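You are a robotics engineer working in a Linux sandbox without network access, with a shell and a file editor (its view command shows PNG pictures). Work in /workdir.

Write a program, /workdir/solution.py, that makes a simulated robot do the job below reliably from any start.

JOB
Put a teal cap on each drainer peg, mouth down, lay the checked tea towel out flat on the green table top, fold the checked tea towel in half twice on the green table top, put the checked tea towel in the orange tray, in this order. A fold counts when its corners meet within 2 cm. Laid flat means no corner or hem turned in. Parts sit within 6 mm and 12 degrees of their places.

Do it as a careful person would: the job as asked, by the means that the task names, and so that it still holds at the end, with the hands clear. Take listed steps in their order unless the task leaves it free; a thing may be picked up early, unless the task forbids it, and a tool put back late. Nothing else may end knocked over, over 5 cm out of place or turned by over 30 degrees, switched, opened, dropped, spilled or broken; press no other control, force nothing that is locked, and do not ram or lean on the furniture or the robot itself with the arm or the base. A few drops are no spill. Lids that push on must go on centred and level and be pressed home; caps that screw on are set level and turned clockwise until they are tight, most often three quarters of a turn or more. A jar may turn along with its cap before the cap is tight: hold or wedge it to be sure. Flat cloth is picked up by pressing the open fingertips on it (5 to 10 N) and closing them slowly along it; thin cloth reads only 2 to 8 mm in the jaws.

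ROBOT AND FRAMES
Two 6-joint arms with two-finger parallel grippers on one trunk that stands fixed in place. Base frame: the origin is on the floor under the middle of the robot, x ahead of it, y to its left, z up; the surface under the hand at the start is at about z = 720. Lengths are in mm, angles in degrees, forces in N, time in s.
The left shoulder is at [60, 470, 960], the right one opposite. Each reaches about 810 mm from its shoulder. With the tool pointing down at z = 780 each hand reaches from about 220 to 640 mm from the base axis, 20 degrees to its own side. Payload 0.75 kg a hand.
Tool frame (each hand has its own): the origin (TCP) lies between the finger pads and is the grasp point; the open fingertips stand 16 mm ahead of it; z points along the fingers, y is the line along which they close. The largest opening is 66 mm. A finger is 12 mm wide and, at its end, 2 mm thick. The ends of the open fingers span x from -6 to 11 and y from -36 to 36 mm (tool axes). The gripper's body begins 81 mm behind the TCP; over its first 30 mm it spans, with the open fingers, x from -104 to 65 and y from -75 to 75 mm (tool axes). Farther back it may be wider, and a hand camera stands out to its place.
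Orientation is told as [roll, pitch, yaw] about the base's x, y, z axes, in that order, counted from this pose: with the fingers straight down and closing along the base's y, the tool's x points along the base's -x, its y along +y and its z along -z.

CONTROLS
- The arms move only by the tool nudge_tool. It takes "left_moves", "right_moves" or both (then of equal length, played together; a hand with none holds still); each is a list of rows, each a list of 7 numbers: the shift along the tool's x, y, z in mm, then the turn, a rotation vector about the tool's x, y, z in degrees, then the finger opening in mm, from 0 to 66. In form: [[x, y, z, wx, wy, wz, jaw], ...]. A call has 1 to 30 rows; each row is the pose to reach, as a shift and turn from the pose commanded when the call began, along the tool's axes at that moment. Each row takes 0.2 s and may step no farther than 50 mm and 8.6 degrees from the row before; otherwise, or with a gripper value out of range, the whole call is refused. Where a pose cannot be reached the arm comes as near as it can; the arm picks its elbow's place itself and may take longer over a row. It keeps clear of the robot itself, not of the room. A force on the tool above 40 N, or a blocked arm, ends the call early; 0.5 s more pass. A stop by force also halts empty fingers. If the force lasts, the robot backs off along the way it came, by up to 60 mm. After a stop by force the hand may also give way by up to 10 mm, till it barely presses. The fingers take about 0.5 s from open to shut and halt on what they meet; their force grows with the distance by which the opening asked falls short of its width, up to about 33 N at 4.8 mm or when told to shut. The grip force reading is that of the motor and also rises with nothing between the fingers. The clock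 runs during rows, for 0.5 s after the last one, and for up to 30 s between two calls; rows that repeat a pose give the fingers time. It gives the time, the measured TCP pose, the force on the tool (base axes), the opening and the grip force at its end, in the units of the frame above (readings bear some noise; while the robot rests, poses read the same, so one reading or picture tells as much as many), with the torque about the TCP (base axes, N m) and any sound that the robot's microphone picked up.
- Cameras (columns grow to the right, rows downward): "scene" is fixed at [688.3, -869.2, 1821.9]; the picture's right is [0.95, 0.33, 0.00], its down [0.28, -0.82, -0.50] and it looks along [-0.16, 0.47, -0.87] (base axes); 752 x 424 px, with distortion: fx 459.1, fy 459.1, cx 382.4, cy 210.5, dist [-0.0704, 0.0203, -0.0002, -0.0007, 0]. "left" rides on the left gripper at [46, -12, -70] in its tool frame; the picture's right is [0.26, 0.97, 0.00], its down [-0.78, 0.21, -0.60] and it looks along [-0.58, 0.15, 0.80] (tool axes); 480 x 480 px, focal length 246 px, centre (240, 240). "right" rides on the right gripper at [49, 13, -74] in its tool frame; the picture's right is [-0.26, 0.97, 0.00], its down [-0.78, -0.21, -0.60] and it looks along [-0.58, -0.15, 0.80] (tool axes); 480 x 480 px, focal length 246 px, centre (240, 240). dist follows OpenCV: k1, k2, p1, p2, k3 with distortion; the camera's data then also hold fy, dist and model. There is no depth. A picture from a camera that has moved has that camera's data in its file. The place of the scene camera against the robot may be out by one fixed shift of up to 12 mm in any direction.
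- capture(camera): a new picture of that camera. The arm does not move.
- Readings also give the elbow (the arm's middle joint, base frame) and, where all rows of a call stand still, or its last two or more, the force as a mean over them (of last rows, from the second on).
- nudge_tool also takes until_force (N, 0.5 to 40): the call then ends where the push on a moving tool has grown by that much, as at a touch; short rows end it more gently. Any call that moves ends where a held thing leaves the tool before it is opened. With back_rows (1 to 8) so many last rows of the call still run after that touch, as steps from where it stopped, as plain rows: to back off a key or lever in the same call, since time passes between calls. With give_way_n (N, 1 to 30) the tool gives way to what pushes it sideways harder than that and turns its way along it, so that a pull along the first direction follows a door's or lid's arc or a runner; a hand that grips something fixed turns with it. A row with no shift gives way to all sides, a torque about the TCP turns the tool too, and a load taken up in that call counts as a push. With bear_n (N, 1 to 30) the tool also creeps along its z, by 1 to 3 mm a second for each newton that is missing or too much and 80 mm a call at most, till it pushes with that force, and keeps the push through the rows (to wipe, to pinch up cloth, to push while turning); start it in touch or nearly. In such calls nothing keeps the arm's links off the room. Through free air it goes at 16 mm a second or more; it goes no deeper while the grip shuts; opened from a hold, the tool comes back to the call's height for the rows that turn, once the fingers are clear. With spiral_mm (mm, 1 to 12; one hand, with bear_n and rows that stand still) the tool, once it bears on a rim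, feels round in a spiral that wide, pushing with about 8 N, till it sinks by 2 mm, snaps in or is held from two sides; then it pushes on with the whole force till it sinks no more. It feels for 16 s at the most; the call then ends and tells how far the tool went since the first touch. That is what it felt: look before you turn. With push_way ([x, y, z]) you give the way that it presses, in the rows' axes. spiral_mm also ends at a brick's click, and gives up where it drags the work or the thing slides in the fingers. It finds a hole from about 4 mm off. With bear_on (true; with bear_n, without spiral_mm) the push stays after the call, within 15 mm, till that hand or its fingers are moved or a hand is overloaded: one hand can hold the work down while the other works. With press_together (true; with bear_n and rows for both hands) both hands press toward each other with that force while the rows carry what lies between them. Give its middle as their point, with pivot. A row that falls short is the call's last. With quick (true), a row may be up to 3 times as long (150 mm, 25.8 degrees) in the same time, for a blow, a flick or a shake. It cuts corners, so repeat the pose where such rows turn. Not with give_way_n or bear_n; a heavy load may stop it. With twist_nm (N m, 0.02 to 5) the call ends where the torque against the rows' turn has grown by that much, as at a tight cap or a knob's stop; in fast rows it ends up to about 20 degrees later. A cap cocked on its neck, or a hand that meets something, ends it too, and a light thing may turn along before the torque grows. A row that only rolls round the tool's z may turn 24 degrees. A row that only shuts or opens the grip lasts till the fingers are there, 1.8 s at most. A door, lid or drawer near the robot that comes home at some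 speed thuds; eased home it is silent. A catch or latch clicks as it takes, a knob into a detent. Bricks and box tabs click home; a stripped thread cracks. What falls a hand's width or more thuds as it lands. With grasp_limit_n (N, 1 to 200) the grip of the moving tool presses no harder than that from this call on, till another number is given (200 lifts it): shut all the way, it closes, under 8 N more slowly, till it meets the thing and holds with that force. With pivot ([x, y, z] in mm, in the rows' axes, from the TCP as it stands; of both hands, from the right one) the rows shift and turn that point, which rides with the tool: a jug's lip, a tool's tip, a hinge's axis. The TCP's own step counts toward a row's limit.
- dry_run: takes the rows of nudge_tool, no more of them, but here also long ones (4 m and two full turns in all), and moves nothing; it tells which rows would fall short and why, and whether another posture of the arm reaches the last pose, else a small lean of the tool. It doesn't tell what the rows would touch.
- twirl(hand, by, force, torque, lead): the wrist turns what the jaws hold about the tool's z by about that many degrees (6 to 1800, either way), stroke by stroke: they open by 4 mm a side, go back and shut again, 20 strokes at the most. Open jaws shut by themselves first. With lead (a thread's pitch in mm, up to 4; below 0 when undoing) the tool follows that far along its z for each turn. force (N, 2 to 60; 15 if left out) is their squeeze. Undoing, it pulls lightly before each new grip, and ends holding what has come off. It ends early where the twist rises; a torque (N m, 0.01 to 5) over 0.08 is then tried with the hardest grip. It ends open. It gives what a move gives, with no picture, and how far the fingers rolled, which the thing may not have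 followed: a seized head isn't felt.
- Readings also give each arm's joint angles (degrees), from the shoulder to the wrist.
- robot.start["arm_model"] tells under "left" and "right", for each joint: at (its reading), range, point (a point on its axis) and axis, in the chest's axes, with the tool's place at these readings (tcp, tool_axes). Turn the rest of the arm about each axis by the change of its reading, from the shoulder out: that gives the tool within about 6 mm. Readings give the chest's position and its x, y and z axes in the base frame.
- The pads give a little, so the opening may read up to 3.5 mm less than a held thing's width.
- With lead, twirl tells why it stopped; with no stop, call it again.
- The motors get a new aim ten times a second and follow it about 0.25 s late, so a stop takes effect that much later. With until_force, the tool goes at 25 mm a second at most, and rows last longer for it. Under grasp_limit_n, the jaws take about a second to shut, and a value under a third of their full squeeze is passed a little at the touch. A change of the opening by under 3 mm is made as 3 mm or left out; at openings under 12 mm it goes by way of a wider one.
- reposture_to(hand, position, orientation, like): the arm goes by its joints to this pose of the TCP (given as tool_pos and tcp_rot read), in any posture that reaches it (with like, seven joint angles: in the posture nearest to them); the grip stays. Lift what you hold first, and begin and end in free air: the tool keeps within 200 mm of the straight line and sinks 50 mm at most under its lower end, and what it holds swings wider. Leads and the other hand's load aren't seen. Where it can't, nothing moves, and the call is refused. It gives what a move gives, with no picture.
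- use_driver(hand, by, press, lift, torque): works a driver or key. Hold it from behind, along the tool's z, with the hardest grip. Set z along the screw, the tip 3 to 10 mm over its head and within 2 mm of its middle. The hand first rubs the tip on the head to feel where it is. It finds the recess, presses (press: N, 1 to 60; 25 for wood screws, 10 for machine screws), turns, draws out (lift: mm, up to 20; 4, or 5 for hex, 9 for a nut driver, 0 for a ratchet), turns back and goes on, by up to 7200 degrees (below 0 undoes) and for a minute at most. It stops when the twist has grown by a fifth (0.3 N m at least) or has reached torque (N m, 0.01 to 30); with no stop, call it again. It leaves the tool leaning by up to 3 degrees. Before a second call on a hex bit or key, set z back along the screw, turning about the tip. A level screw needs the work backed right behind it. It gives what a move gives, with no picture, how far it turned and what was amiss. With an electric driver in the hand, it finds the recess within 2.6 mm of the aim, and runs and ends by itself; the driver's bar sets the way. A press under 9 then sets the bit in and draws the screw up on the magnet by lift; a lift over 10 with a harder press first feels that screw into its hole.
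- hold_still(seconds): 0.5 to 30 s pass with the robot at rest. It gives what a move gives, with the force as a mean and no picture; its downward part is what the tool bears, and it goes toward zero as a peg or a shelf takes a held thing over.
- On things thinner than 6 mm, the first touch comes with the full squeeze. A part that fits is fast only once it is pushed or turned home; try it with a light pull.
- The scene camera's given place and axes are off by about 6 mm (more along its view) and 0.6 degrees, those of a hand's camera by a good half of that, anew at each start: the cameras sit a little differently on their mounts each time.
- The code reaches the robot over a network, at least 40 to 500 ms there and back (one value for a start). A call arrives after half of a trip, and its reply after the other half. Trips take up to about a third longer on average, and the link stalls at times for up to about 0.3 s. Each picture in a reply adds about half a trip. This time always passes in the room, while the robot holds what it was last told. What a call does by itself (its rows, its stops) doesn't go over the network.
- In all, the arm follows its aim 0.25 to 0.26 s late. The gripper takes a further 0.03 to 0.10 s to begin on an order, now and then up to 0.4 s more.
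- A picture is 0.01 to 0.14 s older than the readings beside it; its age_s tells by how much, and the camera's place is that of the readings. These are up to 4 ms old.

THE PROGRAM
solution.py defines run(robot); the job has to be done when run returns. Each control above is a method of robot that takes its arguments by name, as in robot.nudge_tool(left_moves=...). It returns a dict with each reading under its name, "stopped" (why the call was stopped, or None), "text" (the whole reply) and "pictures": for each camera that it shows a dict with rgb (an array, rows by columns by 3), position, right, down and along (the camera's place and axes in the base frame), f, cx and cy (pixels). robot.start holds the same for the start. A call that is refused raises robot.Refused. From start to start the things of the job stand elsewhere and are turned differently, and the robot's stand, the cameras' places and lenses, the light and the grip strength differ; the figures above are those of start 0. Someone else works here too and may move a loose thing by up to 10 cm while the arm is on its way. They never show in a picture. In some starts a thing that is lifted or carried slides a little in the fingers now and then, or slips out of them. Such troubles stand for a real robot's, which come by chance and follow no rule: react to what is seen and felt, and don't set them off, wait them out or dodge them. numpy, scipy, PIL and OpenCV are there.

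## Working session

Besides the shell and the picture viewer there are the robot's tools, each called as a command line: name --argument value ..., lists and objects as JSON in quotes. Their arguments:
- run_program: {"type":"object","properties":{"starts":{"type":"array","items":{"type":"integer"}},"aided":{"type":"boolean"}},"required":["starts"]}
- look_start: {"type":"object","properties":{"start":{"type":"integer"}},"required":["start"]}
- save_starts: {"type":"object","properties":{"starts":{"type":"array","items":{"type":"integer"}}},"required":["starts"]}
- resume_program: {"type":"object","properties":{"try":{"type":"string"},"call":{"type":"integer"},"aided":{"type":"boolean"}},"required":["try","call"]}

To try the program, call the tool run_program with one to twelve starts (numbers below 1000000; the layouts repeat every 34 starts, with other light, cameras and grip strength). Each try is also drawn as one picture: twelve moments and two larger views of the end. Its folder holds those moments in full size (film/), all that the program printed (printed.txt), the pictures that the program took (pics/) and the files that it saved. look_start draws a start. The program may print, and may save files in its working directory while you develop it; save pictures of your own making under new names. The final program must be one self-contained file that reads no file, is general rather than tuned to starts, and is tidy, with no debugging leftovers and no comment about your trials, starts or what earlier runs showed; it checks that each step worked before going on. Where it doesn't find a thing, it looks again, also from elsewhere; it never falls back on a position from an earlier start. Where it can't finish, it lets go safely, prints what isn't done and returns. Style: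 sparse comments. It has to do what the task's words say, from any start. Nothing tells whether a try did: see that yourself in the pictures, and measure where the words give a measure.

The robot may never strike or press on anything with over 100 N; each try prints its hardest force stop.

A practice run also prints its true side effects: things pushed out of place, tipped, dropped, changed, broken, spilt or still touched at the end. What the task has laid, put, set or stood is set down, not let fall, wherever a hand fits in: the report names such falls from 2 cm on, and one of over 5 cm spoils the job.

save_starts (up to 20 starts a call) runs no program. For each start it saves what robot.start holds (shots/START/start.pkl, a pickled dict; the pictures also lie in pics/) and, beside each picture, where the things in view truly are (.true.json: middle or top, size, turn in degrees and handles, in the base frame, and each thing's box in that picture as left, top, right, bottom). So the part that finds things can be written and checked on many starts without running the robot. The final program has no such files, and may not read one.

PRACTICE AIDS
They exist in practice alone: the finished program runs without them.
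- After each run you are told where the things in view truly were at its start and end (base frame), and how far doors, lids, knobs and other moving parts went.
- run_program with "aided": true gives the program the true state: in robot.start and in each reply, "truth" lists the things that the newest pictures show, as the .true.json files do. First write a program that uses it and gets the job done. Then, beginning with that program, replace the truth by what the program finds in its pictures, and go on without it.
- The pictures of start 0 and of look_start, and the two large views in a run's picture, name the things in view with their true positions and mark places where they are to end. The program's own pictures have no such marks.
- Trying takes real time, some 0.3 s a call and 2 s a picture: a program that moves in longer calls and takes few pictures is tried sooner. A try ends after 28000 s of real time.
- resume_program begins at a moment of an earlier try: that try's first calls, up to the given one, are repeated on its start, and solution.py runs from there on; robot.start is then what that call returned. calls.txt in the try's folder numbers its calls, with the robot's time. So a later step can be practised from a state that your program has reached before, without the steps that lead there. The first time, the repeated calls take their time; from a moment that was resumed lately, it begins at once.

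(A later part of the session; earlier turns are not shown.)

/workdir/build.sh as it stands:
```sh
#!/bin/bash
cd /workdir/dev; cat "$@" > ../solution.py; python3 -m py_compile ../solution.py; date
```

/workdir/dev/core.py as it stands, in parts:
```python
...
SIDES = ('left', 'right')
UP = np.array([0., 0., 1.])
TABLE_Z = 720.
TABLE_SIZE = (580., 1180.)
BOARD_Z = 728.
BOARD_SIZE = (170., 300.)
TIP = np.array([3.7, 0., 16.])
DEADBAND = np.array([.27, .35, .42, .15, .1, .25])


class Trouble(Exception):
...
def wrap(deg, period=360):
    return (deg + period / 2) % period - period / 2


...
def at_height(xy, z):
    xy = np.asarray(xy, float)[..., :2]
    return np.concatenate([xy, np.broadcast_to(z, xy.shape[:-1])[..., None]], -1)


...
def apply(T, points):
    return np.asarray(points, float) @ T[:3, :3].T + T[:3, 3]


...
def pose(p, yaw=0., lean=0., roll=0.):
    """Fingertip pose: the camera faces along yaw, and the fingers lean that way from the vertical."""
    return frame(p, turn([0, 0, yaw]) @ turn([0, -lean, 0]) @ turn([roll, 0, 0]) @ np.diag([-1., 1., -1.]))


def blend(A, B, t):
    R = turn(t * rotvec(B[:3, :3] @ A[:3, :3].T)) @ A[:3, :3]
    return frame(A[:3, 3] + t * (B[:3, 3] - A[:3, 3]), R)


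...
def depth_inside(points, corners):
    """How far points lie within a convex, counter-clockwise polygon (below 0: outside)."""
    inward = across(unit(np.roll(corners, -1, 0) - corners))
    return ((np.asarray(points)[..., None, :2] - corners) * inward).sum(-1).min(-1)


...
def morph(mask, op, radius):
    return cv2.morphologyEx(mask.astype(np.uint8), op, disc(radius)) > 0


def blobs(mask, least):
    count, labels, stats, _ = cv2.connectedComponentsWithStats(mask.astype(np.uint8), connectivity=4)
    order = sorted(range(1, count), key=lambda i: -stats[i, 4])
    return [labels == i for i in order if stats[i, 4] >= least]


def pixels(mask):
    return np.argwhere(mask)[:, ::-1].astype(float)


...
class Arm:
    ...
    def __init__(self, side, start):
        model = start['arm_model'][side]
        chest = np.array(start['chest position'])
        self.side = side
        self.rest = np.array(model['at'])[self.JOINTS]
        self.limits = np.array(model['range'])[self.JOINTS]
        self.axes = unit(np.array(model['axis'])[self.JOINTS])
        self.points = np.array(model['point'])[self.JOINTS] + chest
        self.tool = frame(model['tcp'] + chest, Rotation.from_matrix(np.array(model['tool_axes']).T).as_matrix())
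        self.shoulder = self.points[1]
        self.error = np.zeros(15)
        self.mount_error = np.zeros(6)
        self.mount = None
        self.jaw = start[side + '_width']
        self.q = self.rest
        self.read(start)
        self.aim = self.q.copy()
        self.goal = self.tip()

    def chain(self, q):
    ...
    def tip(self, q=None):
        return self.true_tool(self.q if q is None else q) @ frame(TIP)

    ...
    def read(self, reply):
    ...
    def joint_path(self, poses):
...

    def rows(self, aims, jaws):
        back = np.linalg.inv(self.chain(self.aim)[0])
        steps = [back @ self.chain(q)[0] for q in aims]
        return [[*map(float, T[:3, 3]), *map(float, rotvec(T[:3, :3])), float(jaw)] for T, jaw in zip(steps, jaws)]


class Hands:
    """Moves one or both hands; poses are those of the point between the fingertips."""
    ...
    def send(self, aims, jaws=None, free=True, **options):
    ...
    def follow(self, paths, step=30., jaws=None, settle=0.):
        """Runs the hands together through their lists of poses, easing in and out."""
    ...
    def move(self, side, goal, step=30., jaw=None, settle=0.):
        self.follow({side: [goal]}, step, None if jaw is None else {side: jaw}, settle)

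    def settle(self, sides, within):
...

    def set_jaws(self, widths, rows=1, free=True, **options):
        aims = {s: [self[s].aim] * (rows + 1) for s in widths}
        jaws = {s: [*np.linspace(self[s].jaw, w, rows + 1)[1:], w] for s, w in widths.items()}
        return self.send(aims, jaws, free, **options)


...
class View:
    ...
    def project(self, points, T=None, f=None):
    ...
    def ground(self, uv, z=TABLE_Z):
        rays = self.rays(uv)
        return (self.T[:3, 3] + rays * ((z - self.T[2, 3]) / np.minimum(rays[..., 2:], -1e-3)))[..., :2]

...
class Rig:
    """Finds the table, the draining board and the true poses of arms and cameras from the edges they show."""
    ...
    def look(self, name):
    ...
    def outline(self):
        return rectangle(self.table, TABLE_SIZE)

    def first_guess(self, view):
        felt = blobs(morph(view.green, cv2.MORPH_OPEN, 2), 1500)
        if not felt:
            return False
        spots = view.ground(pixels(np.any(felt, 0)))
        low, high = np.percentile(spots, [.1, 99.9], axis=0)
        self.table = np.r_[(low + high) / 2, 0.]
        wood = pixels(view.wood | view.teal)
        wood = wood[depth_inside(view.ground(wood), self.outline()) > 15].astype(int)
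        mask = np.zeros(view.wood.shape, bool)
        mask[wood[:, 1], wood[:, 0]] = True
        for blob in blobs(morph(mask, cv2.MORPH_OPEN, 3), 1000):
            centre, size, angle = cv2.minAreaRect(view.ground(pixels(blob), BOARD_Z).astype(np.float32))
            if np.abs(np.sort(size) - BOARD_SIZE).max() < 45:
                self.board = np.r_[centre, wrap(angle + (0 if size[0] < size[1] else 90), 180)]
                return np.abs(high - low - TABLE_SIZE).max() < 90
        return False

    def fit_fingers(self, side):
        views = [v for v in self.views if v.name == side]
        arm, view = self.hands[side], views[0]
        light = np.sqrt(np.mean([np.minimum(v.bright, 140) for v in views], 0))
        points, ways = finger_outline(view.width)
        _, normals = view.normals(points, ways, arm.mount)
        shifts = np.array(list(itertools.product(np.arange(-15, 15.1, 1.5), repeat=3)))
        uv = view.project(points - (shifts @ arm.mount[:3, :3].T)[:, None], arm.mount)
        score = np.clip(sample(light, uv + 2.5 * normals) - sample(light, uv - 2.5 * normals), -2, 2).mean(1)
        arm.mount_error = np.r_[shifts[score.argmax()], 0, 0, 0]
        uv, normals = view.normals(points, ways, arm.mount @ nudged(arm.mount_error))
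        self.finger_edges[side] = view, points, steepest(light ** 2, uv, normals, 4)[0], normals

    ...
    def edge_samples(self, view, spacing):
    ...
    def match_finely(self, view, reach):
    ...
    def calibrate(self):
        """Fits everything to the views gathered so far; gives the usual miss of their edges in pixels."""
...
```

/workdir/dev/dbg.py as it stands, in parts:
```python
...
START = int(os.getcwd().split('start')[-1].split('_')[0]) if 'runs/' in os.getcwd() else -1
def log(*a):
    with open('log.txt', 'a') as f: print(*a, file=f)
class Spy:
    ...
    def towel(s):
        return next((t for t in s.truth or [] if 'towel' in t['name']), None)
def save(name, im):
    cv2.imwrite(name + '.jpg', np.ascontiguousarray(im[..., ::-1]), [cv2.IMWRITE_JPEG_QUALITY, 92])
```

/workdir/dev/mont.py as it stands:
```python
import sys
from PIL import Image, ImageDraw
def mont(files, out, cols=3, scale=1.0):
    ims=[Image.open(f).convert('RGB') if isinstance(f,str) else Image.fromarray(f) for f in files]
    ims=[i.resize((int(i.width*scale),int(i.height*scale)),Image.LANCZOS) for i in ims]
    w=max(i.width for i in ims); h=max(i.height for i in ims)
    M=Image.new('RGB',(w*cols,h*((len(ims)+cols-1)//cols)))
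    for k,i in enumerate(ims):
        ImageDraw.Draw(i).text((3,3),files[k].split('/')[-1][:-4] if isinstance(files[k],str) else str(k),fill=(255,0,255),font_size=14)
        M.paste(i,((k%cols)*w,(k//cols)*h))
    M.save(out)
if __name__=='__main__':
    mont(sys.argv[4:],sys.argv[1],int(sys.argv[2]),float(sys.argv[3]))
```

View /workdir/v/a.png

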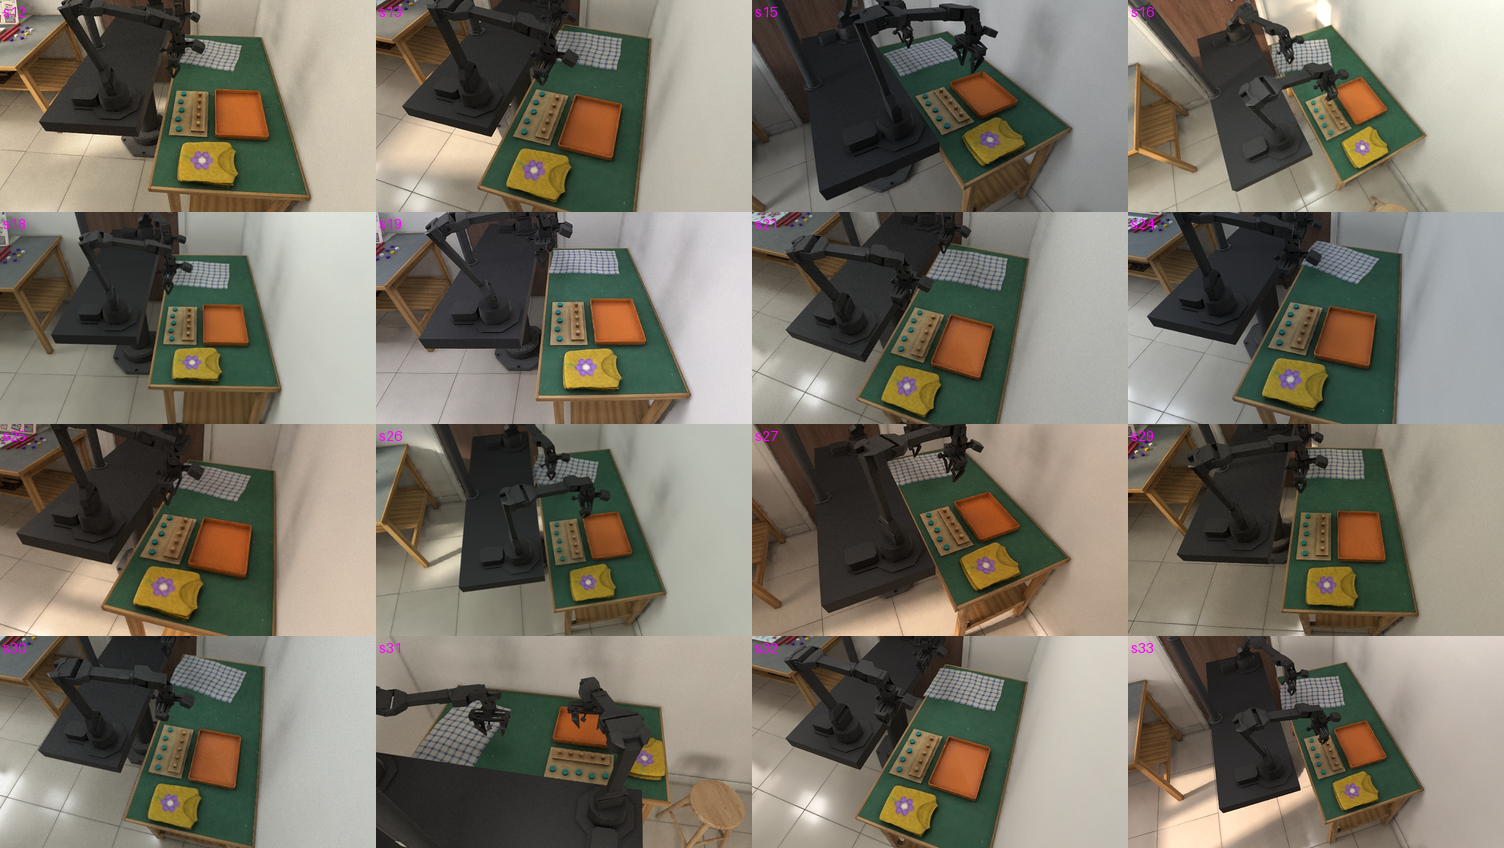

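```bash
cd /workdir; python3 - <<'EOF'
s=open('dev/core.py').read()
a=s.index("    def first_guess(self, view):"); b=s.index("    def fit_fingers")
s=s[:a]+'''    def guess_table(self, view):
        felt = blobs(morph(view.green, cv2.MORPH_OPEN, 2), 400)
        if not felt:
            return False
        low, high = np.percentile(view.ground(pixels(np.any(felt, 0))), [.1, 99.9], axis=0)
        self.table = np.array([high[0] - TABLE_SIZE[0] / 2, (low[1] + high[1]) / 2, 0.])
        return abs(high[1] - low[1] - TABLE_SIZE[1]) < 90

    def guess_board(self, view):
        wood = pixels((view.wood | view.teal) & ~view.hidden)
        wood = wood[depth_inside(view.ground(wood), self.outline()) > 20].astype(int)
        mask = np.zeros(view.wood.shape, bool)
        mask[wood[:, 1], wood[:, 0]] = True
        for blob in blobs(morph(mask, cv2.MORPH_OPEN, 3), 800):
            centre, size, angle = cv2.minAreaRect(view.ground(pixels(blob), BOARD_Z).astype(np.float32))
            if np.abs(np.sort(size) - BOARD_SIZE).max() < 45:
                self.board = np.r_[centre, wrap(angle + (0 if size[0] < size[1] else 90), 180)]
                return True
        return False

    def survey(self):
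        hands = self.hands
        table = board = False
        for right in ([330, -400, 1020], [300, -560, 1000], [420, -250, 1020], [230, -330, 1050]):
            hands.follow({'left': [pose([330, 260, 980], 0, -15)], 'right': [pose(right, 0, -20)]}, 40)
            scene, above = self.look('scene'), self.look('right')
            table = table or self.guess_table(scene)
            board = table and (self.guess_board(scene) or self.guess_board(above))
            if board:
                break
        else:
            raise Trouble('the table and the draining board are not in sight')
        self.views = [scene, above, self.look('left')]
        t, b = at_height(self.table, TABLE_Z), at_height(self.board, TABLE_Z)
        for left, right in ((pose(t + [-150, 400, 150], 50), pose(b + [20, -20, 150], 60)),
                            (pose(t + [-20, 300, 120], -35, 25), pose(b + [-30, 0, 90], 0)),
                            (pose(t + [-160, 220, 140], -75, 5), pose(b + [30, 0, 150], -60)),
                            (pose(t + [-110, 400, 170], -150, -10), pose(b + [50, 230, 130], 55, 25)),
                            (pose(t + [-140, 440, 110], -20, 0), pose(b + [130, 120, 180], 150, -10))):
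            hands.follow({'left': [left], 'right': [right]}, 40)
            self.views += [self.look(side) for side in SIDES]
        return self.calibrate()

'''+s[b:]
open('dev/core.py','w').write(s)
EOF
cat > dev/e3.py <<'EOF'


def overlay(rig, v, truth=None):
    im = np.clip(v.rgb * (110 / v.felt_bright), 0, 255).astype(np.uint8)
    im[v.hidden] //= 2
    line, share, uv, n = rig.match_finely(v, 3)
    for u in v.project(rig.edge_samples(v, 15)[2]): cv2.circle(im, tuple(np.round(u).astype(int).tolist()), 1, (255, 0, 255), -1)
    for u in uv: cv2.circle(im, tuple(np.round(u).astype(int).tolist()), 1, (255, 255, 0), -1)
    for t in truth or []:
        for P in t.get('own_corners', [t['centre']] if 'teal' in t['name'] else []):
            if (P - v.T[:3, 3]) @ v.T[:3, 2] > 10: cv2.circle(im, tuple(np.round(v.project(P)).astype(int).tolist()), 2, (255, 0, 0), -1)
    return im

def run(robot):
    robot = Spy(robot); hands = Hands(robot); rig = Rig(robot, hands)
    T = {t['name']: t for t in robot.truth}
    t0 = time.process_time()
    m = rig.survey()
    log('miss', np.array(m) * 10, 'cpu', time.process_time() - t0)
    log('table', rig.table, 'board', rig.board, 'true', T['draining board']['centre'])
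    for s in SIDES: log(s, hands[s].error, hands[s].mount_error)
    log('scene', rig.scene_error)
    for i, v in enumerate(rig.views): save('v%02d' % i, overlay(rig, v, robot.start['truth']))
    b = at_height(rig.board, 790)
    for d in ([0, 0, 0], [0, 0, -10], [3, 0, -10], [3, -3, -10], [-2, 0, -10], [-2, 50, -10], [-2, 50, 20], [-2, 50, -10]):
        g = pose(b + d + [-40, 0, 0])
        n = robot.n
        hands.move('right', g); e1 = hands['right'].tip()[:3, 3] - g[:3, 3]
        hands.settle(['right'], .8); log(d, e1, hands['right'].tip()[:3, 3] - g[:3, 3], robot.n - n)
EOF
./build.sh core.py dbg.py e3.py
```

```text
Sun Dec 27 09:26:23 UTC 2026
```

run_program --starts '[1,15,24,31]' --aided true

```text
start 1: the program ran to its end; ended at 74 s after 46 calls; force stops 0; side effects: none; picture: runs/005_start1/film.png
truly, at the start (base frame, mm): teal bottle cap middle [285.0, -468.0, 734.0], turned -90.0 degrees; teal bottle cap middle [275.0, -409.0, 734.0], turned -40.0 degrees; teal bottle cap middle [285.0, -350.0, 734.0], turned 10.0 degrees; teal bottle cap middle [275.0, -291.0, 734.0], turned 60.0 degrees; teal bottle cap middle [285.0, -232.0, 734.0], turned 110.0 degrees; checked tea towel middle [418.0, 239.0, 720.0], its own corners [[165.0, 168.0, 673.0], [573.0, 13.0, 722.0], [690.0, 307.0, 721.0], [254.0, 462.0, 721.0]], 100% lying open; orange tray top [563.0, -350.0, 724.0], turned 0.0 degrees; cap drainer middle [370.0, -350.0, 746.0], turned 0.0 degrees; draining board middle [328.0, -350.0, 724.0], turned 0.0 degrees; orange tray middle [563.0, -350.0, 735.0], turned 0.0 degrees; folded yellow t-shirt middle [421.0, -638.0, 751.0], turned -89.0 degrees; folded yellow t-shirt middle [419.0, -635.0, 730.0], turned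 -91.0 degrees
truly, at the end (base frame, mm): teal bottle cap middle [285.0, -468.0, 734.0], turned -90.0 degrees; teal bottle cap middle [275.0, -409.0, 734.0], turned -40.0 degrees; teal bottle cap middle [315.0, -397.0, 734.0], turned 13.0 degrees; teal bottle cap middle [275.0, -291.0, 734.0], turned 60.0 degrees; teal bottle cap middle [285.0, -232.0, 734.0], turned 110.0 degrees; checked tea towel middle [418.0, 239.0, 720.0], its own corners [[165.0, 168.0, 673.0], [573.0, 13.0, 722.0], [690.0, 307.0, 721.0], [254.0, 462.0, 721.0]], 100% lying open; green table top top [498.0, -150.0, 720.0], turned -90.0 degrees; orange tray top [563.0, -350.0, 724.0], turned 0.0 degrees; draining board middle [328.0, -350.0, 724.0], turned 0.0 degrees; cap drainer middle [370.0, -350.0, 746.0], turned 0.0 degrees; orange tray middle [563.0, -350.0, 735.0], turned 0.0 degrees; folded yellow t-shirt middle [419.0, -635.0, 730.0], turned -91.0 degrees; folded yellow t-shirt middle [421.0, -638.0, 751.0], turned -89.0 degrees

start 15: the program ran to its end; ended at 75 s after 46 calls; force stops 0; side effects: none; picture: runs/005_start15/film.png
truly, at the start (base frame, mm): teal bottle cap middle [285.0, -468.0, 734.0], turned -90.0 degrees; teal bottle cap middle [275.0, -409.0, 734.0], turned -40.0 degrees; teal bottle cap middle [285.0, -350.0, 734.0], turned 10.0 degrees; teal bottle cap middle [275.0, -291.0, 734.0], turned 60.0 degrees; teal bottle cap middle [285.0, -232.0, 734.0], turned 110.0 degrees; checked tea towel middle [468.0, 193.0, 721.0], its own corners [[240.0, 15.0, 721.0], [701.0, 50.0, 722.0], [689.0, 366.0, 721.0], [228.0, 331.0, 721.0]], 100% lying open; green table top top [498.0, -150.0, 720.0], turned -90.0 degrees; orange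 tray top [563.0, -350.0, 724.0], turned 0.0 degrees; cap drainer middle [370.0, -350.0, 746.0], turned 0.0 degrees; draining board middle [328.0, -350.0, 724.0], turned 0.0 degrees; folded yellow t-shirt middle [421.0, -638.0, 751.0], turned -89.0 degrees; folded yellow t-shirt middle [419.0, -635.0, 730.0], turned -91.0 degrees; orange tray middle [563.0, -350.0, 735.0], turned 0.0 degrees
truly, at the end (base frame, mm): teal bottle cap middle [285.0, -468.0, 734.0], turned -90.0 degrees; teal bottle cap middle [275.0, -409.0, 734.0], turned -40.0 degrees; teal bottle cap middle [285.0, -350.0, 734.0], turned 10.0 degrees; teal bottle cap middle [275.0, -291.0, 734.0], turned 60.0 degrees; teal bottle cap middle [285.0, -232.0, 734.0], turned 110.0 degrees; checked tea towel middle [468.0, 193.0, 721.0], its own corners [[240.0, 15.0, 721.0], [701.0, 50.0, 722.0], [689.0, 366.0, 721.0], [228.0, 331.0, 721.0]], 100% lying open; green table top top [498.0, -150.0, 720.0], turned -90.0 degrees; orange tray top [563.0, -350.0, 724.0], turned 0.0 degrees; draining board middle [328.0, -350.0, 724.0], turned 0.0 degrees; cap drainer middle [370.0, -350.0, 746.0], turned 0.0 degrees; orange tray middle [563.0, -350.0, 735.0], turned 0.0 degrees; folded yellow t-shirt middle [419.0, -635.0, 730.0], turned -91.0 degrees; folded yellow t-shirt middle [421.0, -638.0, 751.0], turned -89.0 degrees

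start 24: the program crashed; ended at 0 s after 1 calls; force stops 0; side effects: none; picture: runs/005_start24/film.png
truly, at the start (base frame, mm): teal bottle cap middle [335.0, -518.0, 734.0], turned -90.0 degrees; teal bottle cap middle [325.0, -459.0, 734.0], turned -40.0 degrees; teal bottle cap middle [335.0, -400.0, 734.0], turned 10.0 degrees; teal bottle cap middle [325.0, -341.0, 734.0], turned 60.0 degrees; teal bottle cap middle [335.0, -282.0, 734.0], turned 110.0 degrees; checked tea towel middle [437.0, 209.0, 719.0], its own corners [[229.0, 123.0, 641.0], [603.0, -8.0, 722.0], [704.0, 292.0, 721.0], [260.0, 422.0, 717.0]], 99% lying open; green table top top [548.0, -200.0, 720.0], turned -90.0 degrees; orange tray top [613.0, -400.0, 724.0], turned 0.0 degrees; cap drainer middle [420.0, -400.0, 746.0], turned 0.0 degrees; draining board middle [378.0, -400.0, 724.0], turned 0.0 degrees; orange tray middle [613.0, -400.0, 735.0], turned 0.0 degrees; folded yellow t-shirt middle [471.0, -688.0, 751.0], turned -89.0 degrees; folded yellow t-shirt middle [469.0, -685.0, 730.0], turned -91.0 degrees
truly, at the end (base frame, mm): teal bottle cap middle [335.0, -518.0, 734.0], turned -90.0 degrees; teal bottle cap middle [325.0, -459.0, 734.0], turned -40.0 degrees; teal bottle cap middle [335.0, -400.0, 734.0], turned 10.0 degrees; teal bottle cap middle [325.0, -341.0, 734.0], turned 60.0 degrees; teal bottle cap middle [335.0, -282.0, 734.0], turned 110.0 degrees; checked tea towel middle [437.0, 209.0, 719.0], its own corners [[229.0, 123.0, 641.0], [603.0, -8.0, 722.0], [704.0, 292.0, 721.0], [260.0, 422.0, 717.0]], 99% lying open; green table top top [548.0, -200.0, 720.0], turned -90.0 degrees; orange tray top [613.0, -400.0, 724.0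], turned 0.0 degrees; cap drainer middle [420.0, -400.0, 746.0], turned 0.0 degrees; draining board middle [378.0, -400.0, 724.0], turned 0.0 degrees; orange tray middle [613.0, -400.0, 735.0], turned 0.0 degrees; folded yellow t-shirt middle [471.0, -688.0, 751.0], turned -89.0 degrees; folded yellow t-shirt middle [469.0, -685.0, 730.0], turned -91.0 degrees
Traceback (most recent call last):
  File "solution.py", line 639, in run
    m = rig.survey()
  File "solution.py", line 476, in survey
    hands.follow({'left': [pose([330, 260, 980], 0, -15)], 'right': [pose(right, 0, -20)]}, 40)
    ~~~~~~~~~~~~^^^^^^^^^^^^^^^^^^^^^^^^^^^^^^^^^^^^^^^^^^^^^^^^^^^^^^^^^^^^^^^^^^^^^^^^^^^^^^^
  File "solution.py", line 261, in follow
    reply = self.send(part, {s: [w] * len(part[s]) for s, w in (jaws or {}).items()})
  File "solution.py", line 234, in send
    reply = self.robot.nudge_tool(**{s + '_moves': self[s].rows(aims[s], jaws[s]) for s in aims}, **options)
  File "solution.py", line 610, in call
    q = getattr(s.r, name)(**kw); s.n += 1
Refused: 66.1 is not a number from 0 to 66

start 31: the program ran to its end; ended at 62 s after 47 calls; force stops 0; side effects: none; picture: runs/005_start31/film.png
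truly, at the start (base frame, mm): teal bottle cap middle [285.0, -468.0, 734.0], turned -90.0 degrees; teal bottle cap middle [275.0, -409.0, 734.0], turned -40.0 degrees; teal bottle cap middle [285.0, -350.0, 734.0], turned 10.0 degrees; teal bottle cap middle [275.0, -291.0, 734.0], turned 60.0 degrees; teal bottle cap middle [285.0, -232.0, 734.0], turned 110.0 degrees; checked tea towel middle [446.0, 260.0, 721.0], its own corners [[182.0, 140.0, 720.0], [639.0, 66.0, 722.0], [701.0, 376.0, 721.0], [245.0, 450.0, 721.0]], 100% lying open; green table top top [498.0, -150.0, 720.0], turned -90.0 degrees; orange tray top [563.0, -350.0, 724.0], turned 0.0 degrees; cap drainer middle [370.0, -350.0, 746.0], turned 0.0 degrees; draining board middle [328.0, -350.0, 724.0], turned 0.0 degrees; orange tray middle [563.0, -350.0, 735.0], turned 0.0 degrees; folded yellow t-shirt middle [421.0, -638.0, 751.0], turned -89.0 degrees; folded yellow t-shirt middle [419.0, -635.0, 730.0], turned -91.0 degrees
truly, at the end (base frame, mm): teal bottle cap middle [285.0, -468.0, 734.0], turned -90.0 degrees; teal bottle cap middle [275.0, -409.0, 734.0], turned -40.0 degrees; teal bottle cap middle [285.0, -350.0, 734.0], turned 10.0 degrees; teal bottle cap middle [275.0, -291.0, 734.0], turned 60.0 degrees; teal bottle cap middle [285.0, -232.0, 734.0], turned 110.0 degrees; checked tea towel middle [446.0, 260.0, 721.0], its own corners [[182.0, 140.0, 720.0], [639.0, 66.0, 722.0], [701.0, 376.0, 721.0], [245.0, 450.0, 721.0]], 100% lying open; green table top top [498.0, -150.0, 720.0], turned -90.0 degrees; orange tray top [563.0, -350.0, 724.0], turned 0.0 degrees; draining board middle [328.0, -350.0, 724.0], turned 0.0 degrees; cap drainer middle [370.0, -350.0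, 746.0], turned 0.0 degrees; orange tray middle [563.0, -350.0, 735.0], turned 0.0 degrees; folded yellow t-shirt middle [419.0, -635.0, 730.0], turned -91.0 degrees; folded yellow t-shirt middle [421.0, -638.0, 751.0], turned -89.0 degrees
```

```bash
cd /workdir; tail -n 30 runs/005*/log.txt
```

```text
==> runs/005_start1/log.txt <==
miss [2.3 2.3 1.9 2.7 2.2 2.8 2.3 2.5 2.4 0.1 2.6 0.9 2.1] cpu 5.96316934
table [ 502.6 -151.7   -0.1] board [ 330.7 -352.7   -0.2] true [328.0, -350.0, 724.0]
left [ 0.   0.2 -0.1 -1.1  0.1  2.1  1.3 -1.6  2.3  0.1 -0.1 -0.   0.1 -0.   0. ] [ 4.2 -0.7 -3.9  0.5  0.   0.2]
right [ 1.  -0.2  0.  -4.1 -1.1  4.2 -1.1  1.4 -0.8 -0.4 -0.3  0.3 -0.   0.2  0.3] [-1.7 -3.7  1.4 -0.4 -0.3 -0. ]
scene [-1.7 -1.8 -2.2  0.   0.   0.1 -0.2]
[0, 0, 0] [ 2.1  0.6 -0.5] [-0.4 -0.   0.2] 3
[0, 0, -10] [0.9 1.  1.1] [0.  0.4 0.5] 6
[3, 0, -10] [1.  0.  0.4] [-0.6 -0.1 -0. ] 4
[3, -3, -10] [ 0.7 -0.2 -0.3] [ 0.7 -0.2 -0.3] 1
[-2, 0, -10] [ 1.3 -0.  -0.4] [ 0.  -0.1 -0.2] 2
[-2, 50, -10] [2.3 0.8 0.8] [-0.2 -0.   0.2] 2
[-2, 50, 20] [ 1.4 -0.9 -2. ] [0.2 0.5 0.4] 3
[-2, 50, -10] [1.8 0.6 1.9] [2.5 0.7 1.4] 6

==> runs/005_start15/log.txt <==
miss [0.5 2.2 0.3 2.4 2.3 1.3 2.2 2.8 2.3 0.5 inf 0.5 1.8] cpu 6.365445798
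table [ 504.1 -147.4    0.1] board [ 332.7 -350.1    0.1] true [328.0, -350.0, 724.0]
left [ 1.  -0.  -0.3 -5.1 -1.   4.7 -1.6 -0.7  0.9  0.1  0.1 -0.3  0.1 -0.   0. ] [-0.6 -0.7 -1.1  0.4  0.  -0.1]
right [ 0.4 -0.3  0.5 -1.6 -1.7 -0.6  0.9  1.4  0.7 -0.4 -0.2  0.1 -0.   0.1  0.2] [ 1.6 -0.4 -3.1  0.2 -0.2 -0. ]
scene [ 5.5 -1.2 -6.1  0.   0.4  0.  -0.4]
[0, 0, 0] [ 2.5  0.5 -0.6] [-0.3  0.2 -0.1] 3
[0, 0, -10] [ 0.8 -0.7  0.1] [-0.   0.4 -0.2] 3
[3, 0, -10] [ 1.5  0.3 -0.1] [ 0.2  0.4 -0.1] 2
[3, -3, -10] [ 0.5 -0.3 -0.8] [-0.3 -0.2 -0.2] 4
[-2, 0, -10] [ 0.2 -0.9 -1.1] [-0.5 -0.5 -0.2] 2
[-2, 50, -10] [ 2.1 -1.  -0.4] [-1.4 -0.8  0.1] 6
[-2, 50, 20] [ 1.8  0.4 -1.1] [-0.2  0.2  0.7] 2
[-2, 50, -10] [0.2 0.9 0.4] [-0.3 -0.3 -0. ] 5

==> runs/005_start31/log.txt <==
miss [1.9 2.4 0.9 2.3 2.8 1.9 2.4 2.4 2.3 2.9 inf 0.8 3.1] cpu 5.368970241
table [ 504.9 -153.9   -0.4] board [ 331.2 -353.7   -0.3] true [328.0, -350.0, 724.0]
left [-0.3 -0.1 -0.1  1.2 -2.   3.   0.3  0.8  2.3 -0.3  0.1  0.1  0.1  0.   0. ] [ 0.2 -2.2  1.2  0.4 -0.1 -0.4]
right [ 0.4 -0.4 -0.1 -3.4 -0.2  1.4 -0.3  0.4 -0.5 -0.4  0.2  0.1  0.   0.   0.1] [-1.1  3.8  2.2  0.2  0.1 -0. ]
scene [8.  3.  3.1 0.  0.6 0.1 0.1]
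[0, 0, 0] [-0.9  1.8 -1.1] [-0.2 -0.6  0.4] 3
[0, 0, -10] [-0.   0.4  1. ] [-0.2  0.2 -0.1] 2
[3, 0, -10] [-0.8 -0.9 -0.3] [0.5 0.2 0.2] 2
[3, -3, -10] [-2.9  0.  -0.1] [-0.5 -0.3  0.5] 2
[-2, 0, -10] [-0.7 -1.  -1.3] [-0.7  0.1  0.1] 4
[-2, 50, -10] [-0.6  0.  -1.1] [-0.3 -0.7 -0. ] 3
[-2, 50, 20] [-1.2 -0.3 -1.7] [2.7 1.7 0.9] 6
[-2, 50, -10] [0.4 1.1 0.7] [-1.4  0.5 -0.4] 6
```

```bash
cd /workdir; python3 dev/mont.py v/a.png 4 .75 runs/005_start15/v0[1-9].jpg runs/005_start15/v1[0-2].jpg
```

```text
(no output)
```

View /workdir/v/a.png

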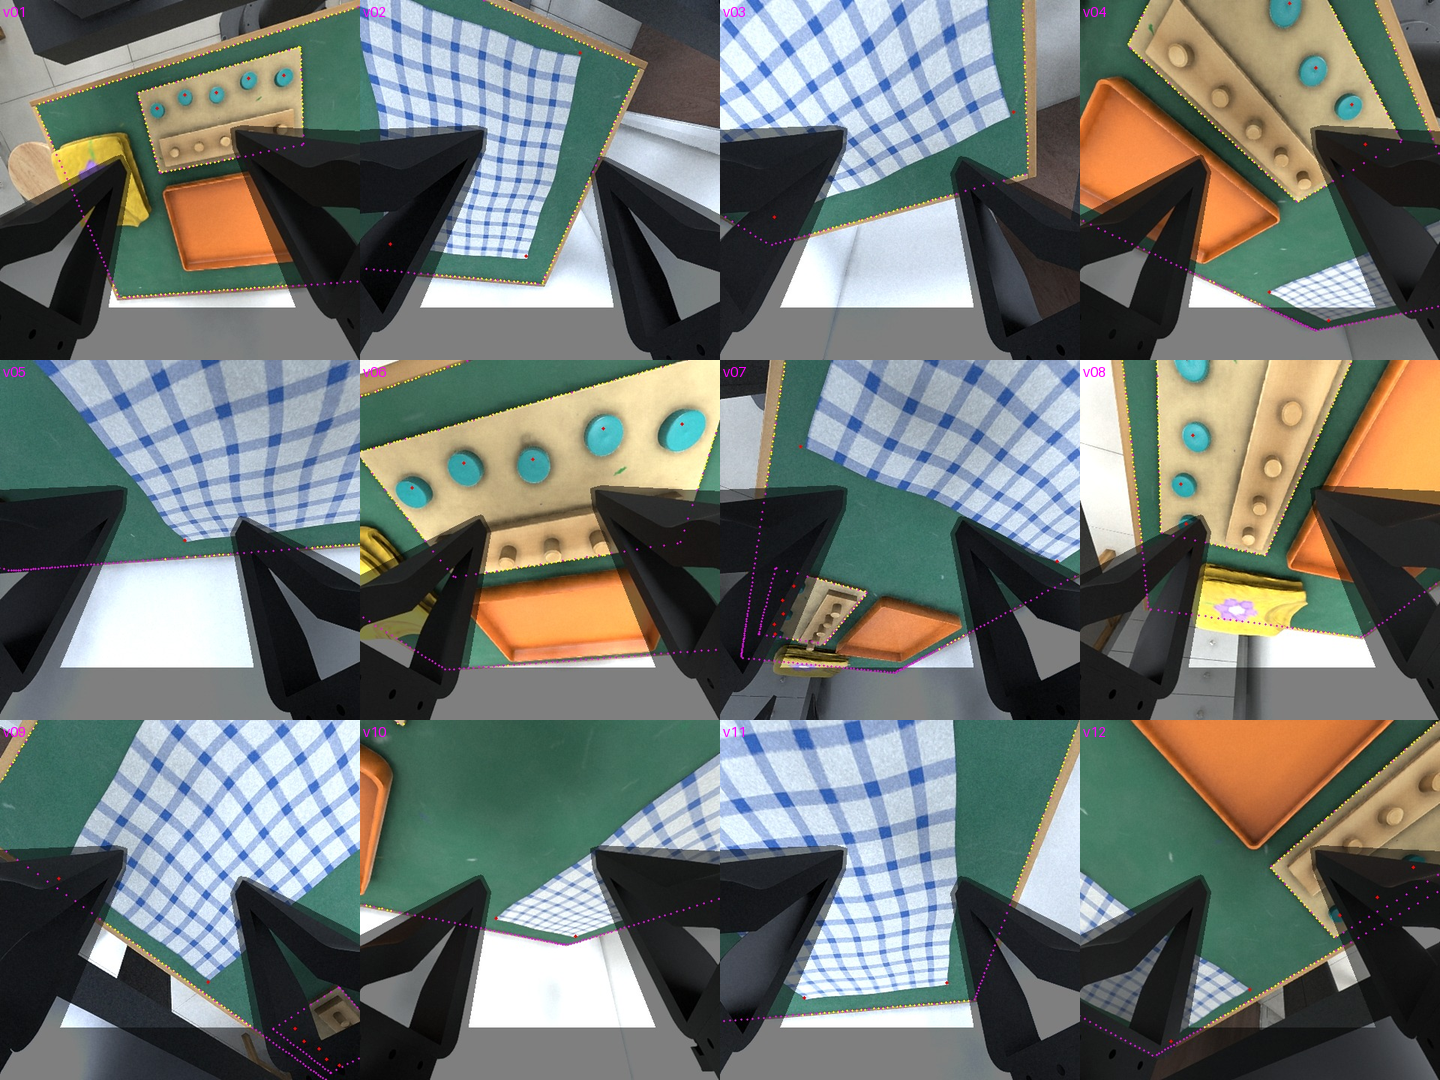

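```bash
cd /workdir
python3 - <<'EOF'
s=open('/workdir/dev/core.py').read()
s=s.replace("self.jaw = start[side + '_width']","self.jaw = 66.")
s=s.replace("DEADBAND = np.array([.27, .35, .42, .15, .1, .25])","DEADBAND = np.array([.27, .35, .42, .15, .1, .25])\nSTIFFNESS = np.array([60., 265., 227., 15., 37., 15.])")
s=s.replace('''    def rows(self, aims, jaws):''','''    def strain(self, q, force):
        """By how much the commands must lead the joints for the fingertips to push with that force."""
        tool, axes, points = self.chain(q)
        return np.degrees(np.cross(axes, apply(tool, TIP) - points) @ force / 1000 / STIFFNESS)

    def rows(self, aims, jaws):''')
s=s.replace('''    def set_jaws(''','''    def press(self, goals, force):
        """Lowers the fingertips onto the goals and leaves them pressing down there."""
        aims = {}
        for side, goal in goals.items():
            arm = self[side]
            way = [blend(arm.tip(), goal, t) for t in (.3, .6, .85, 1)]
            aims[side] = arm.aims(arm.joint_path(way))
            aims[side] += [aims[side][-1] + t * arm.strain(aims[side][-1], -force * UP) for t in (.4, .8, 1, 1)]
            arm.goal = goal
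        return self.send(aims, free=False)

    def set_jaws(''')
open('/workdir/dev/core.py','w').write(s)
EOF
cat >> dev/dbg.py <<'EOF'
def fmt(a): return np.round(np.array(a, float), 1).tolist()
class Lab:
    def __init__(s, robot):
        s.robot = Spy(robot); s.hands = Hands(s.robot); s.rig = Rig(s.robot, s.hands)
        T = {t['name']: t for t in s.robot.truth}
        s.rig.survey()
        s.off = np.r_[s.rig.board[:2] - T['draining board']['centre'][:2], 0] + [1, 0, 0]
        s.k = 0
    def corners(s):
        return np.array(s.robot.towel()['own_corners']) + s.off
    def snap(s, cam, tag=''):
        v = s.rig.look(cam); s.k += 1
        im = np.clip(v.rgb * (100 / v.felt_bright), 0, 255).astype(np.uint8)
        save('p%02d_%s' % (s.k, tag), im); return v
    def state(s, side, tag=''):
        a = s.hands[side]; log('   ', tag, side, 'tip', fmt(a.tip()[:3, 3]), 'miss', fmt(a.tip()[:3, 3] - a.goal[:3, 3]), 'F', fmt(a.force), 'w', a.width)
EOF
cat > dev/e4.py <<'EOF'


def run(robot):
    L = Lab(robot); H = L.hands
    L.snap('scene')
    C = L.corners(); i = np.argmin(C[:, 0] + C[:, 1])
    H.follow({'left': [pose(at_height(C[i], 820) + [40, 40, 0], -45)], 'right': [pose(at_height(C[i], 820) + [120, -200, 0], 120)]})
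    H.move('right', pose(at_height(C[i], 765) + [70, -115, 0], 120, 25))
    # (offset of pinch centre along x, y from the corner, yaw, opening)
    V = [[(12, 12, -45, 30), (20, 20, -45, 30), (6, 6, -45, 30), (12, 12, -45, 50)],
         [(16, 16, 45, 24), (22, 22, 45, 36), (12, 12, 45, 40), (14, 14, 45, 16)],
         [(10, 16, 0, 24), (10, 8, 0, 30), (10, 25, 0, 40), (10, 3, 0, 24)],
         [(16, 10, -90, 24), (8, 10, -90, 30), (25, 10, -90, 40), (3, 10, -90, 24)]][(START // 34) % 4]
    for dx, dy, yaw, w in V:
        c = L.corners()[i]; p = at_height(c + [dx, dy, 0], 721.5)
        log('trial', dx, dy, yaw, w, 'corner', fmt(c))
        H.move('left', pose(p + 18 * UP, yaw), jaw=w, settle=1.2)
        H.press({'left': pose(p, yaw)}, 6); L.state('left', 'press')
        H.set_jaws({'left': 0}, 8, free=False); L.state('left', 'shut')
        L.snap('right', 'shut')
        H.move('left', pose(p + [0, 0, 40], yaw), 10); L.state('left', 'up')
        L.snap('right', 'up'); log('    corner-tip', fmt(L.corners()[i] - H['left'].tip()[:3, 3]))
        H.move('left', pose(p + [0, 0, 4], yaw), 10)
        H.set_jaws({'left': 25}, 3)
        H.move('left', pose(p + [0, 0, 60], yaw), 15)
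        L.snap('right', 'after'); log('    corner moved', fmt(L.corners()[i] - c))
EOF
./build.sh core.py dbg.py e4.py
```

```text
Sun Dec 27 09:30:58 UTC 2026
```

run_program --starts '[15,49,83,117]' --aided true

```text
start 15: the program ran to its end; ended at 127 s after 73 calls; force stops 0; side effects: tea towel is still touched; picture: runs/006_start15/film.png
truly, at the start (base frame, mm): teal bottle cap middle [285.0, -468.0, 734.0], turned -90.0 degrees; teal bottle cap middle [275.0, -409.0, 734.0], turned -40.0 degrees; teal bottle cap middle [285.0, -350.0, 734.0], turned 10.0 degrees; teal bottle cap middle [275.0, -291.0, 734.0], turned 60.0 degrees; teal bottle cap middle [285.0, -232.0, 734.0], turned 110.0 degrees; checked tea towel middle [468.0, 193.0, 721.0], its own corners [[240.0, 15.0, 721.0], [701.0, 50.0, 722.0], [689.0, 366.0, 721.0], [228.0, 331.0, 721.0]], 100% lying open; green table top top [498.0, -150.0, 720.0], turned -90.0 degrees; orange tray top [563.0, -350.0, 724.0], turned 0.0 degrees; cap drainer middle [370.0, -350.0, 746.0], turned 0.0 degrees; draining board middle [328.0, -350.0, 724.0], turned 0.0 degrees; folded yellow t-shirt middle [421.0, -638.0, 751.0], turned -89.0 degrees; folded yellow t-shirt middle [419.0, -635.0, 730.0], turned -91.0 degrees; orange tray middle [563.0, -350.0, 735.0], turned 0.0 degrees
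truly, at the end (base frame, mm): teal bottle cap middle [285.0, -468.0, 734.0], turned -90.0 degrees; teal bottle cap middle [275.0, -409.0, 734.0], turned -40.0 degrees; teal bottle cap middle [285.0, -350.0, 734.0], turned 10.0 degrees; teal bottle cap middle [275.0, -291.0, 734.0], turned 60.0 degrees; teal bottle cap middle [285.0, -232.0, 734.0], turned 110.0 degrees; checked tea towel middle [425.0, 154.0, 721.0], its own corners [[229.0, 7.0, 764.0], [658.0, 15.0, 722.0], [643.0, 331.0, 721.0], [182.0, 282.0, 717.0]], 100% lying open; green table top top [498.0, -150.0, 720.0], turned -90.0 degrees; orange tray top [563.0, -350.0, 724.0], turned 0.0 degrees; draining board middle [328.0, -350.0, 724.0], turned 0.0 degrees; cap drainer middle [370.0, -350.0, 746.0], turned 0.0 degrees; orange tray middle [563.0, -350.0, 735.0], turned 0.0 degrees

start 49: the program crashed; ended at 56 s after 32 calls; force stops 0; side effects: none; picture: runs/006_start49/film.png
truly, at the start (base frame, mm): teal bottle cap middle [285.0, -468.0, 734.0], turned -90.0 degrees; teal bottle cap middle [275.0, -409.0, 734.0], turned -40.0 degrees; teal bottle cap middle [285.0, -350.0, 734.0], turned 10.0 degrees; teal bottle cap middle [275.0, -291.0, 734.0], turned 60.0 degrees; teal bottle cap middle [285.0, -232.0, 734.0], turned 110.0 degrees; checked tea towel middle [468.0, 193.0, 721.0], its own corners [[240.0, 15.0, 721.0], [701.0, 50.0, 722.0], [689.0, 366.0, 721.0], [228.0, 331.0, 721.0]], 100% lying open; green table top top [498.0, -150.0, 720.0], turned -90.0 degrees; orange tray top [563.0, -350.0, 724.0], turned 0.0 degrees; cap drainer middle [370.0, -350.0, 746.0], turned 0.0 degrees; draining board middle [328.0, -350.0, 724.0], turned 0.0 degrees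; orange tray middle [563.0, -350.0, 735.0], turned 0.0 degrees; folded yellow t-shirt middle [421.0, -638.0, 751.0], turned -89.0 degrees; folded yellow t-shirt middle [419.0, -635.0, 730.0], turned -91.0 degrees
truly, at the end (base frame, mm): teal bottle cap middle [285.0, -468.0, 734.0], turned -90.0 degrees; teal bottle cap middle [275.0, -409.0, 734.0], turned -40.0 degrees; teal bottle cap middle [285.0, -350.0, 734.0], turned 10.0 degrees; teal bottle cap middle [275.0, -291.0, 734.0], turned 60.0 degrees; teal bottle cap middle [285.0, -232.0, 734.0], turned 110.0 degrees; checked tea towel middle [465.0, 189.0, 721.0], its own corners [[244.0, 10.0, 721.0], [695.0, 46.0, 722.0], [685.0, 362.0, 721.0], [224.0, 322.0, 721.0]], 100% lying open; green table top top [498.0, -150.0, 720.0], turned -90.0 degrees; orange tray top [563.0, -350.0, 724.0], turned 0.0 degrees; draining board middle [328.0, -350.0, 724.0], turned 0.0 degrees; cap drainer middle [370.0, -350.0, 746.0], turned 0.0 degrees; orange tray middle [563.0, -350.0, 735.0], turned 0.0 degrees
Traceback (most recent call last):
  File "solution.py", line 675, in run
    H.move('left', pose(p + [0, 0, 40], yaw), 10); L.state('left', 'up')
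    ~~~~~~^^^^^^^^^^^^^^^^^^^^^^^^^^^^^^^^^^^^^^^
  File "solution.py", line 277, in move
    self.follow({side: [goal]}, step, None if jaw is None else {side: jaw}, settle)
    ~~~~~~~~~~~^^^^^^^^^^^^^^^^^^^^^^^^^^^^^^^^^^^^^^^^^^^^^^^^^^^^^^^^^^^^^^^^^^^^
  File "solution.py", line 270, in follow
    raise Trouble('a move was cut short: %s' % reply['stopped'])
<run_path>.Trouble: a move was cut short: stopped in row 4 (left hand): the held thing left the tool; the commanded pose is now the measured one

start 83: the program crashed; ended at 67 s after 45 calls; force stops 0; side effects: none; picture: runs/006_start83/film.png
truly, at the start (base frame, mm): teal bottle cap middle [285.0, -468.0, 734.0], turned -90.0 degrees; teal bottle cap middle [275.0, -409.0, 734.0], turned -40.0 degrees; teal bottle cap middle [285.0, -350.0, 734.0], turned 10.0 degrees; teal bottle cap middle [275.0, -291.0, 734.0], turned 60.0 degrees; teal bottle cap middle [285.0, -232.0, 734.0], turned 110.0 degrees; checked tea towel middle [468.0, 193.0, 721.0], its own corners [[240.0, 15.0, 721.0], [701.0, 50.0, 722.0], [689.0, 366.0, 721.0], [228.0, 331.0, 721.0]], 100% lying open; green table top top [498.0, -150.0, 720.0], turned -90.0 degrees; orange tray top [563.0, -350.0, 724.0], turned 0.0 degrees; cap drainer middle [370.0, -350.0, 746.0], turned 0.0 degrees; draining board middle [328.0, -350.0, 724.0], turned 0.0 degrees; orange tray middle [563.0, -350.0, 735.0], turned 0.0 degrees; folded yellow t-shirt middle [421.0, -638.0, 751.0], turned -89.0 degrees; folded yellow t-shirt middle [419.0, -635.0, 730.0], turned -91.0 degrees
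truly, at the end (base frame, mm): teal bottle cap middle [285.0, -468.0, 734.0], turned -90.0 degrees; teal bottle cap middle [275.0, -409.0, 734.0], turned -40.0 degrees; teal bottle cap middle [285.0, -350.0, 734.0], turned 10.0 degrees; teal bottle cap middle [275.0, -291.0, 734.0], turned 60.0 degrees; teal bottle cap middle [285.0, -232.0, 734.0], turned 110.0 degrees; checked tea towel middle [457.0, 175.0, 721.0], its own corners [[241.0, 4.0, 721.0], [691.0, 42.0, 722.0], [671.0, 358.0, 721.0], [213.0, 291.0, 721.0]], 99% lying open; green table top top [498.0, -150.0, 720.0], turned -90.0 degrees; orange tray top [563.0, -350.0, 724.0], turned 0.0 degrees; draining board middle [328.0, -350.0, 724.0], turned 0.0 degrees; cap drainer middle [370.0, -350.0, 746.0], turned 0.0 degrees; orange tray middle [563.0, -350.0, 735.0], turned 0.0 degrees
Traceback (most recent call last):
  File "solution.py", line 675, in run
    H.move('left', pose(p + [0, 0, 40], yaw), 10); L.state('left', 'up')
    ~~~~~~^^^^^^^^^^^^^^^^^^^^^^^^^^^^^^^^^^^^^^^
  File "solution.py", line 277, in move
    self.follow({side: [goal]}, step, None if jaw is None else {side: jaw}, settle)
    ~~~~~~~~~~~^^^^^^^^^^^^^^^^^^^^^^^^^^^^^^^^^^^^^^^^^^^^^^^^^^^^^^^^^^^^^^^^^^^^
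  File "solution.py", line 270, in follow
    raise Trouble('a move was cut short: %s' % reply['stopped'])
<run_path>.Trouble: a move was cut short: stopped in row 5 (left hand): the held thing left the tool; the commanded pose is now the measured one

start 117: the program crashed; ended at 131 s after 70 calls; force stops 0; side effects: none; picture: runs/006_start117/film.png
truly, at the start (base frame, mm): teal bottle cap middle [285.0, -468.0, 734.0], turned -90.0 degrees; teal bottle cap middle [275.0, -409.0, 734.0], turned -40.0 degrees; teal bottle cap middle [285.0, -350.0, 734.0], turned 10.0 degrees; teal bottle cap middle [275.0, -291.0, 734.0], turned 60.0 degrees; teal bottle cap middle [285.0, -232.0, 734.0], turned 110.0 degrees; checked tea towel middle [468.0, 193.0, 721.0], its own corners [[240.0, 15.0, 721.0], [701.0, 50.0, 722.0], [689.0, 366.0, 721.0], [228.0, 331.0, 721.0]], 100% lying open; green table top top [498.0, -150.0, 720.0], turned -90.0 degrees; orange tray top [563.0, -350.0, 724.0], turned 0.0 degrees; cap drainer middle [370.0, -350.0, 746.0], turned 0.0 degrees; draining board middle [328.0, -350.0, 724.0], turned 0.0 degrees; orange tray middle [563.0, -350.0, 735.0], turned 0.0 degrees; folded yellow t-shirt middle [421.0, -638.0, 751.0], turned -89.0 degrees; folded yellow t-shirt middle [419.0, -635.0, 730.0], turned -91.0 degrees
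truly, at the end (base frame, mm): teal bottle cap middle [285.0, -468.0, 734.0], turned -90.0 degrees; teal bottle cap middle [275.0, -409.0, 734.0], turned -40.0 degrees; teal bottle cap middle [285.0, -350.0, 734.0], turned 10.0 degrees; teal bottle cap middle [275.0, -291.0, 734.0], turned 60.0 degrees; teal bottle cap middle [285.0, -232.0, 734.0], turned 110.0 degrees; checked tea towel middle [454.0, 186.0, 721.0], its own corners [[233.0, 17.0, 721.0], [680.0, 34.0, 722.0], [682.0, 350.0, 721.0], [220.0, 329.0, 721.0]], 100% lying open; green table top top [498.0, -150.0, 720.0], turned -90.0 degrees; orange tray top [563.0, -350.0, 724.0], turned 0.0 degrees; draining board middle [328.0, -350.0, 724.0], turned 0.0 degrees; cap drainer middle [370.0, -350.0, 746.0], turned 0.0 degrees; orange tray middle [563.0, -350.0, 735.0], turned 0.0 degrees
Traceback (most recent call last):
  File "solution.py", line 677, in run
    H.move('left', pose(p + [0, 0, 4], yaw), 10)
    ~~~~~~^^^^^^^^^^^^^^^^^^^^^^^^^^^^^^^^^^^^^^
  File "solution.py", line 277, in move
    self.follow({side: [goal]}, step, None if jaw is None else {side: jaw}, settle)
    ~~~~~~~~~~~^^^^^^^^^^^^^^^^^^^^^^^^^^^^^^^^^^^^^^^^^^^^^^^^^^^^^^^^^^^^^^^^^^^^
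  File "solution.py", line 270, in follow
    raise Trouble('a move was cut short: %s' % reply['stopped'])
<run_path>.Trouble: a move was cut short: None
```

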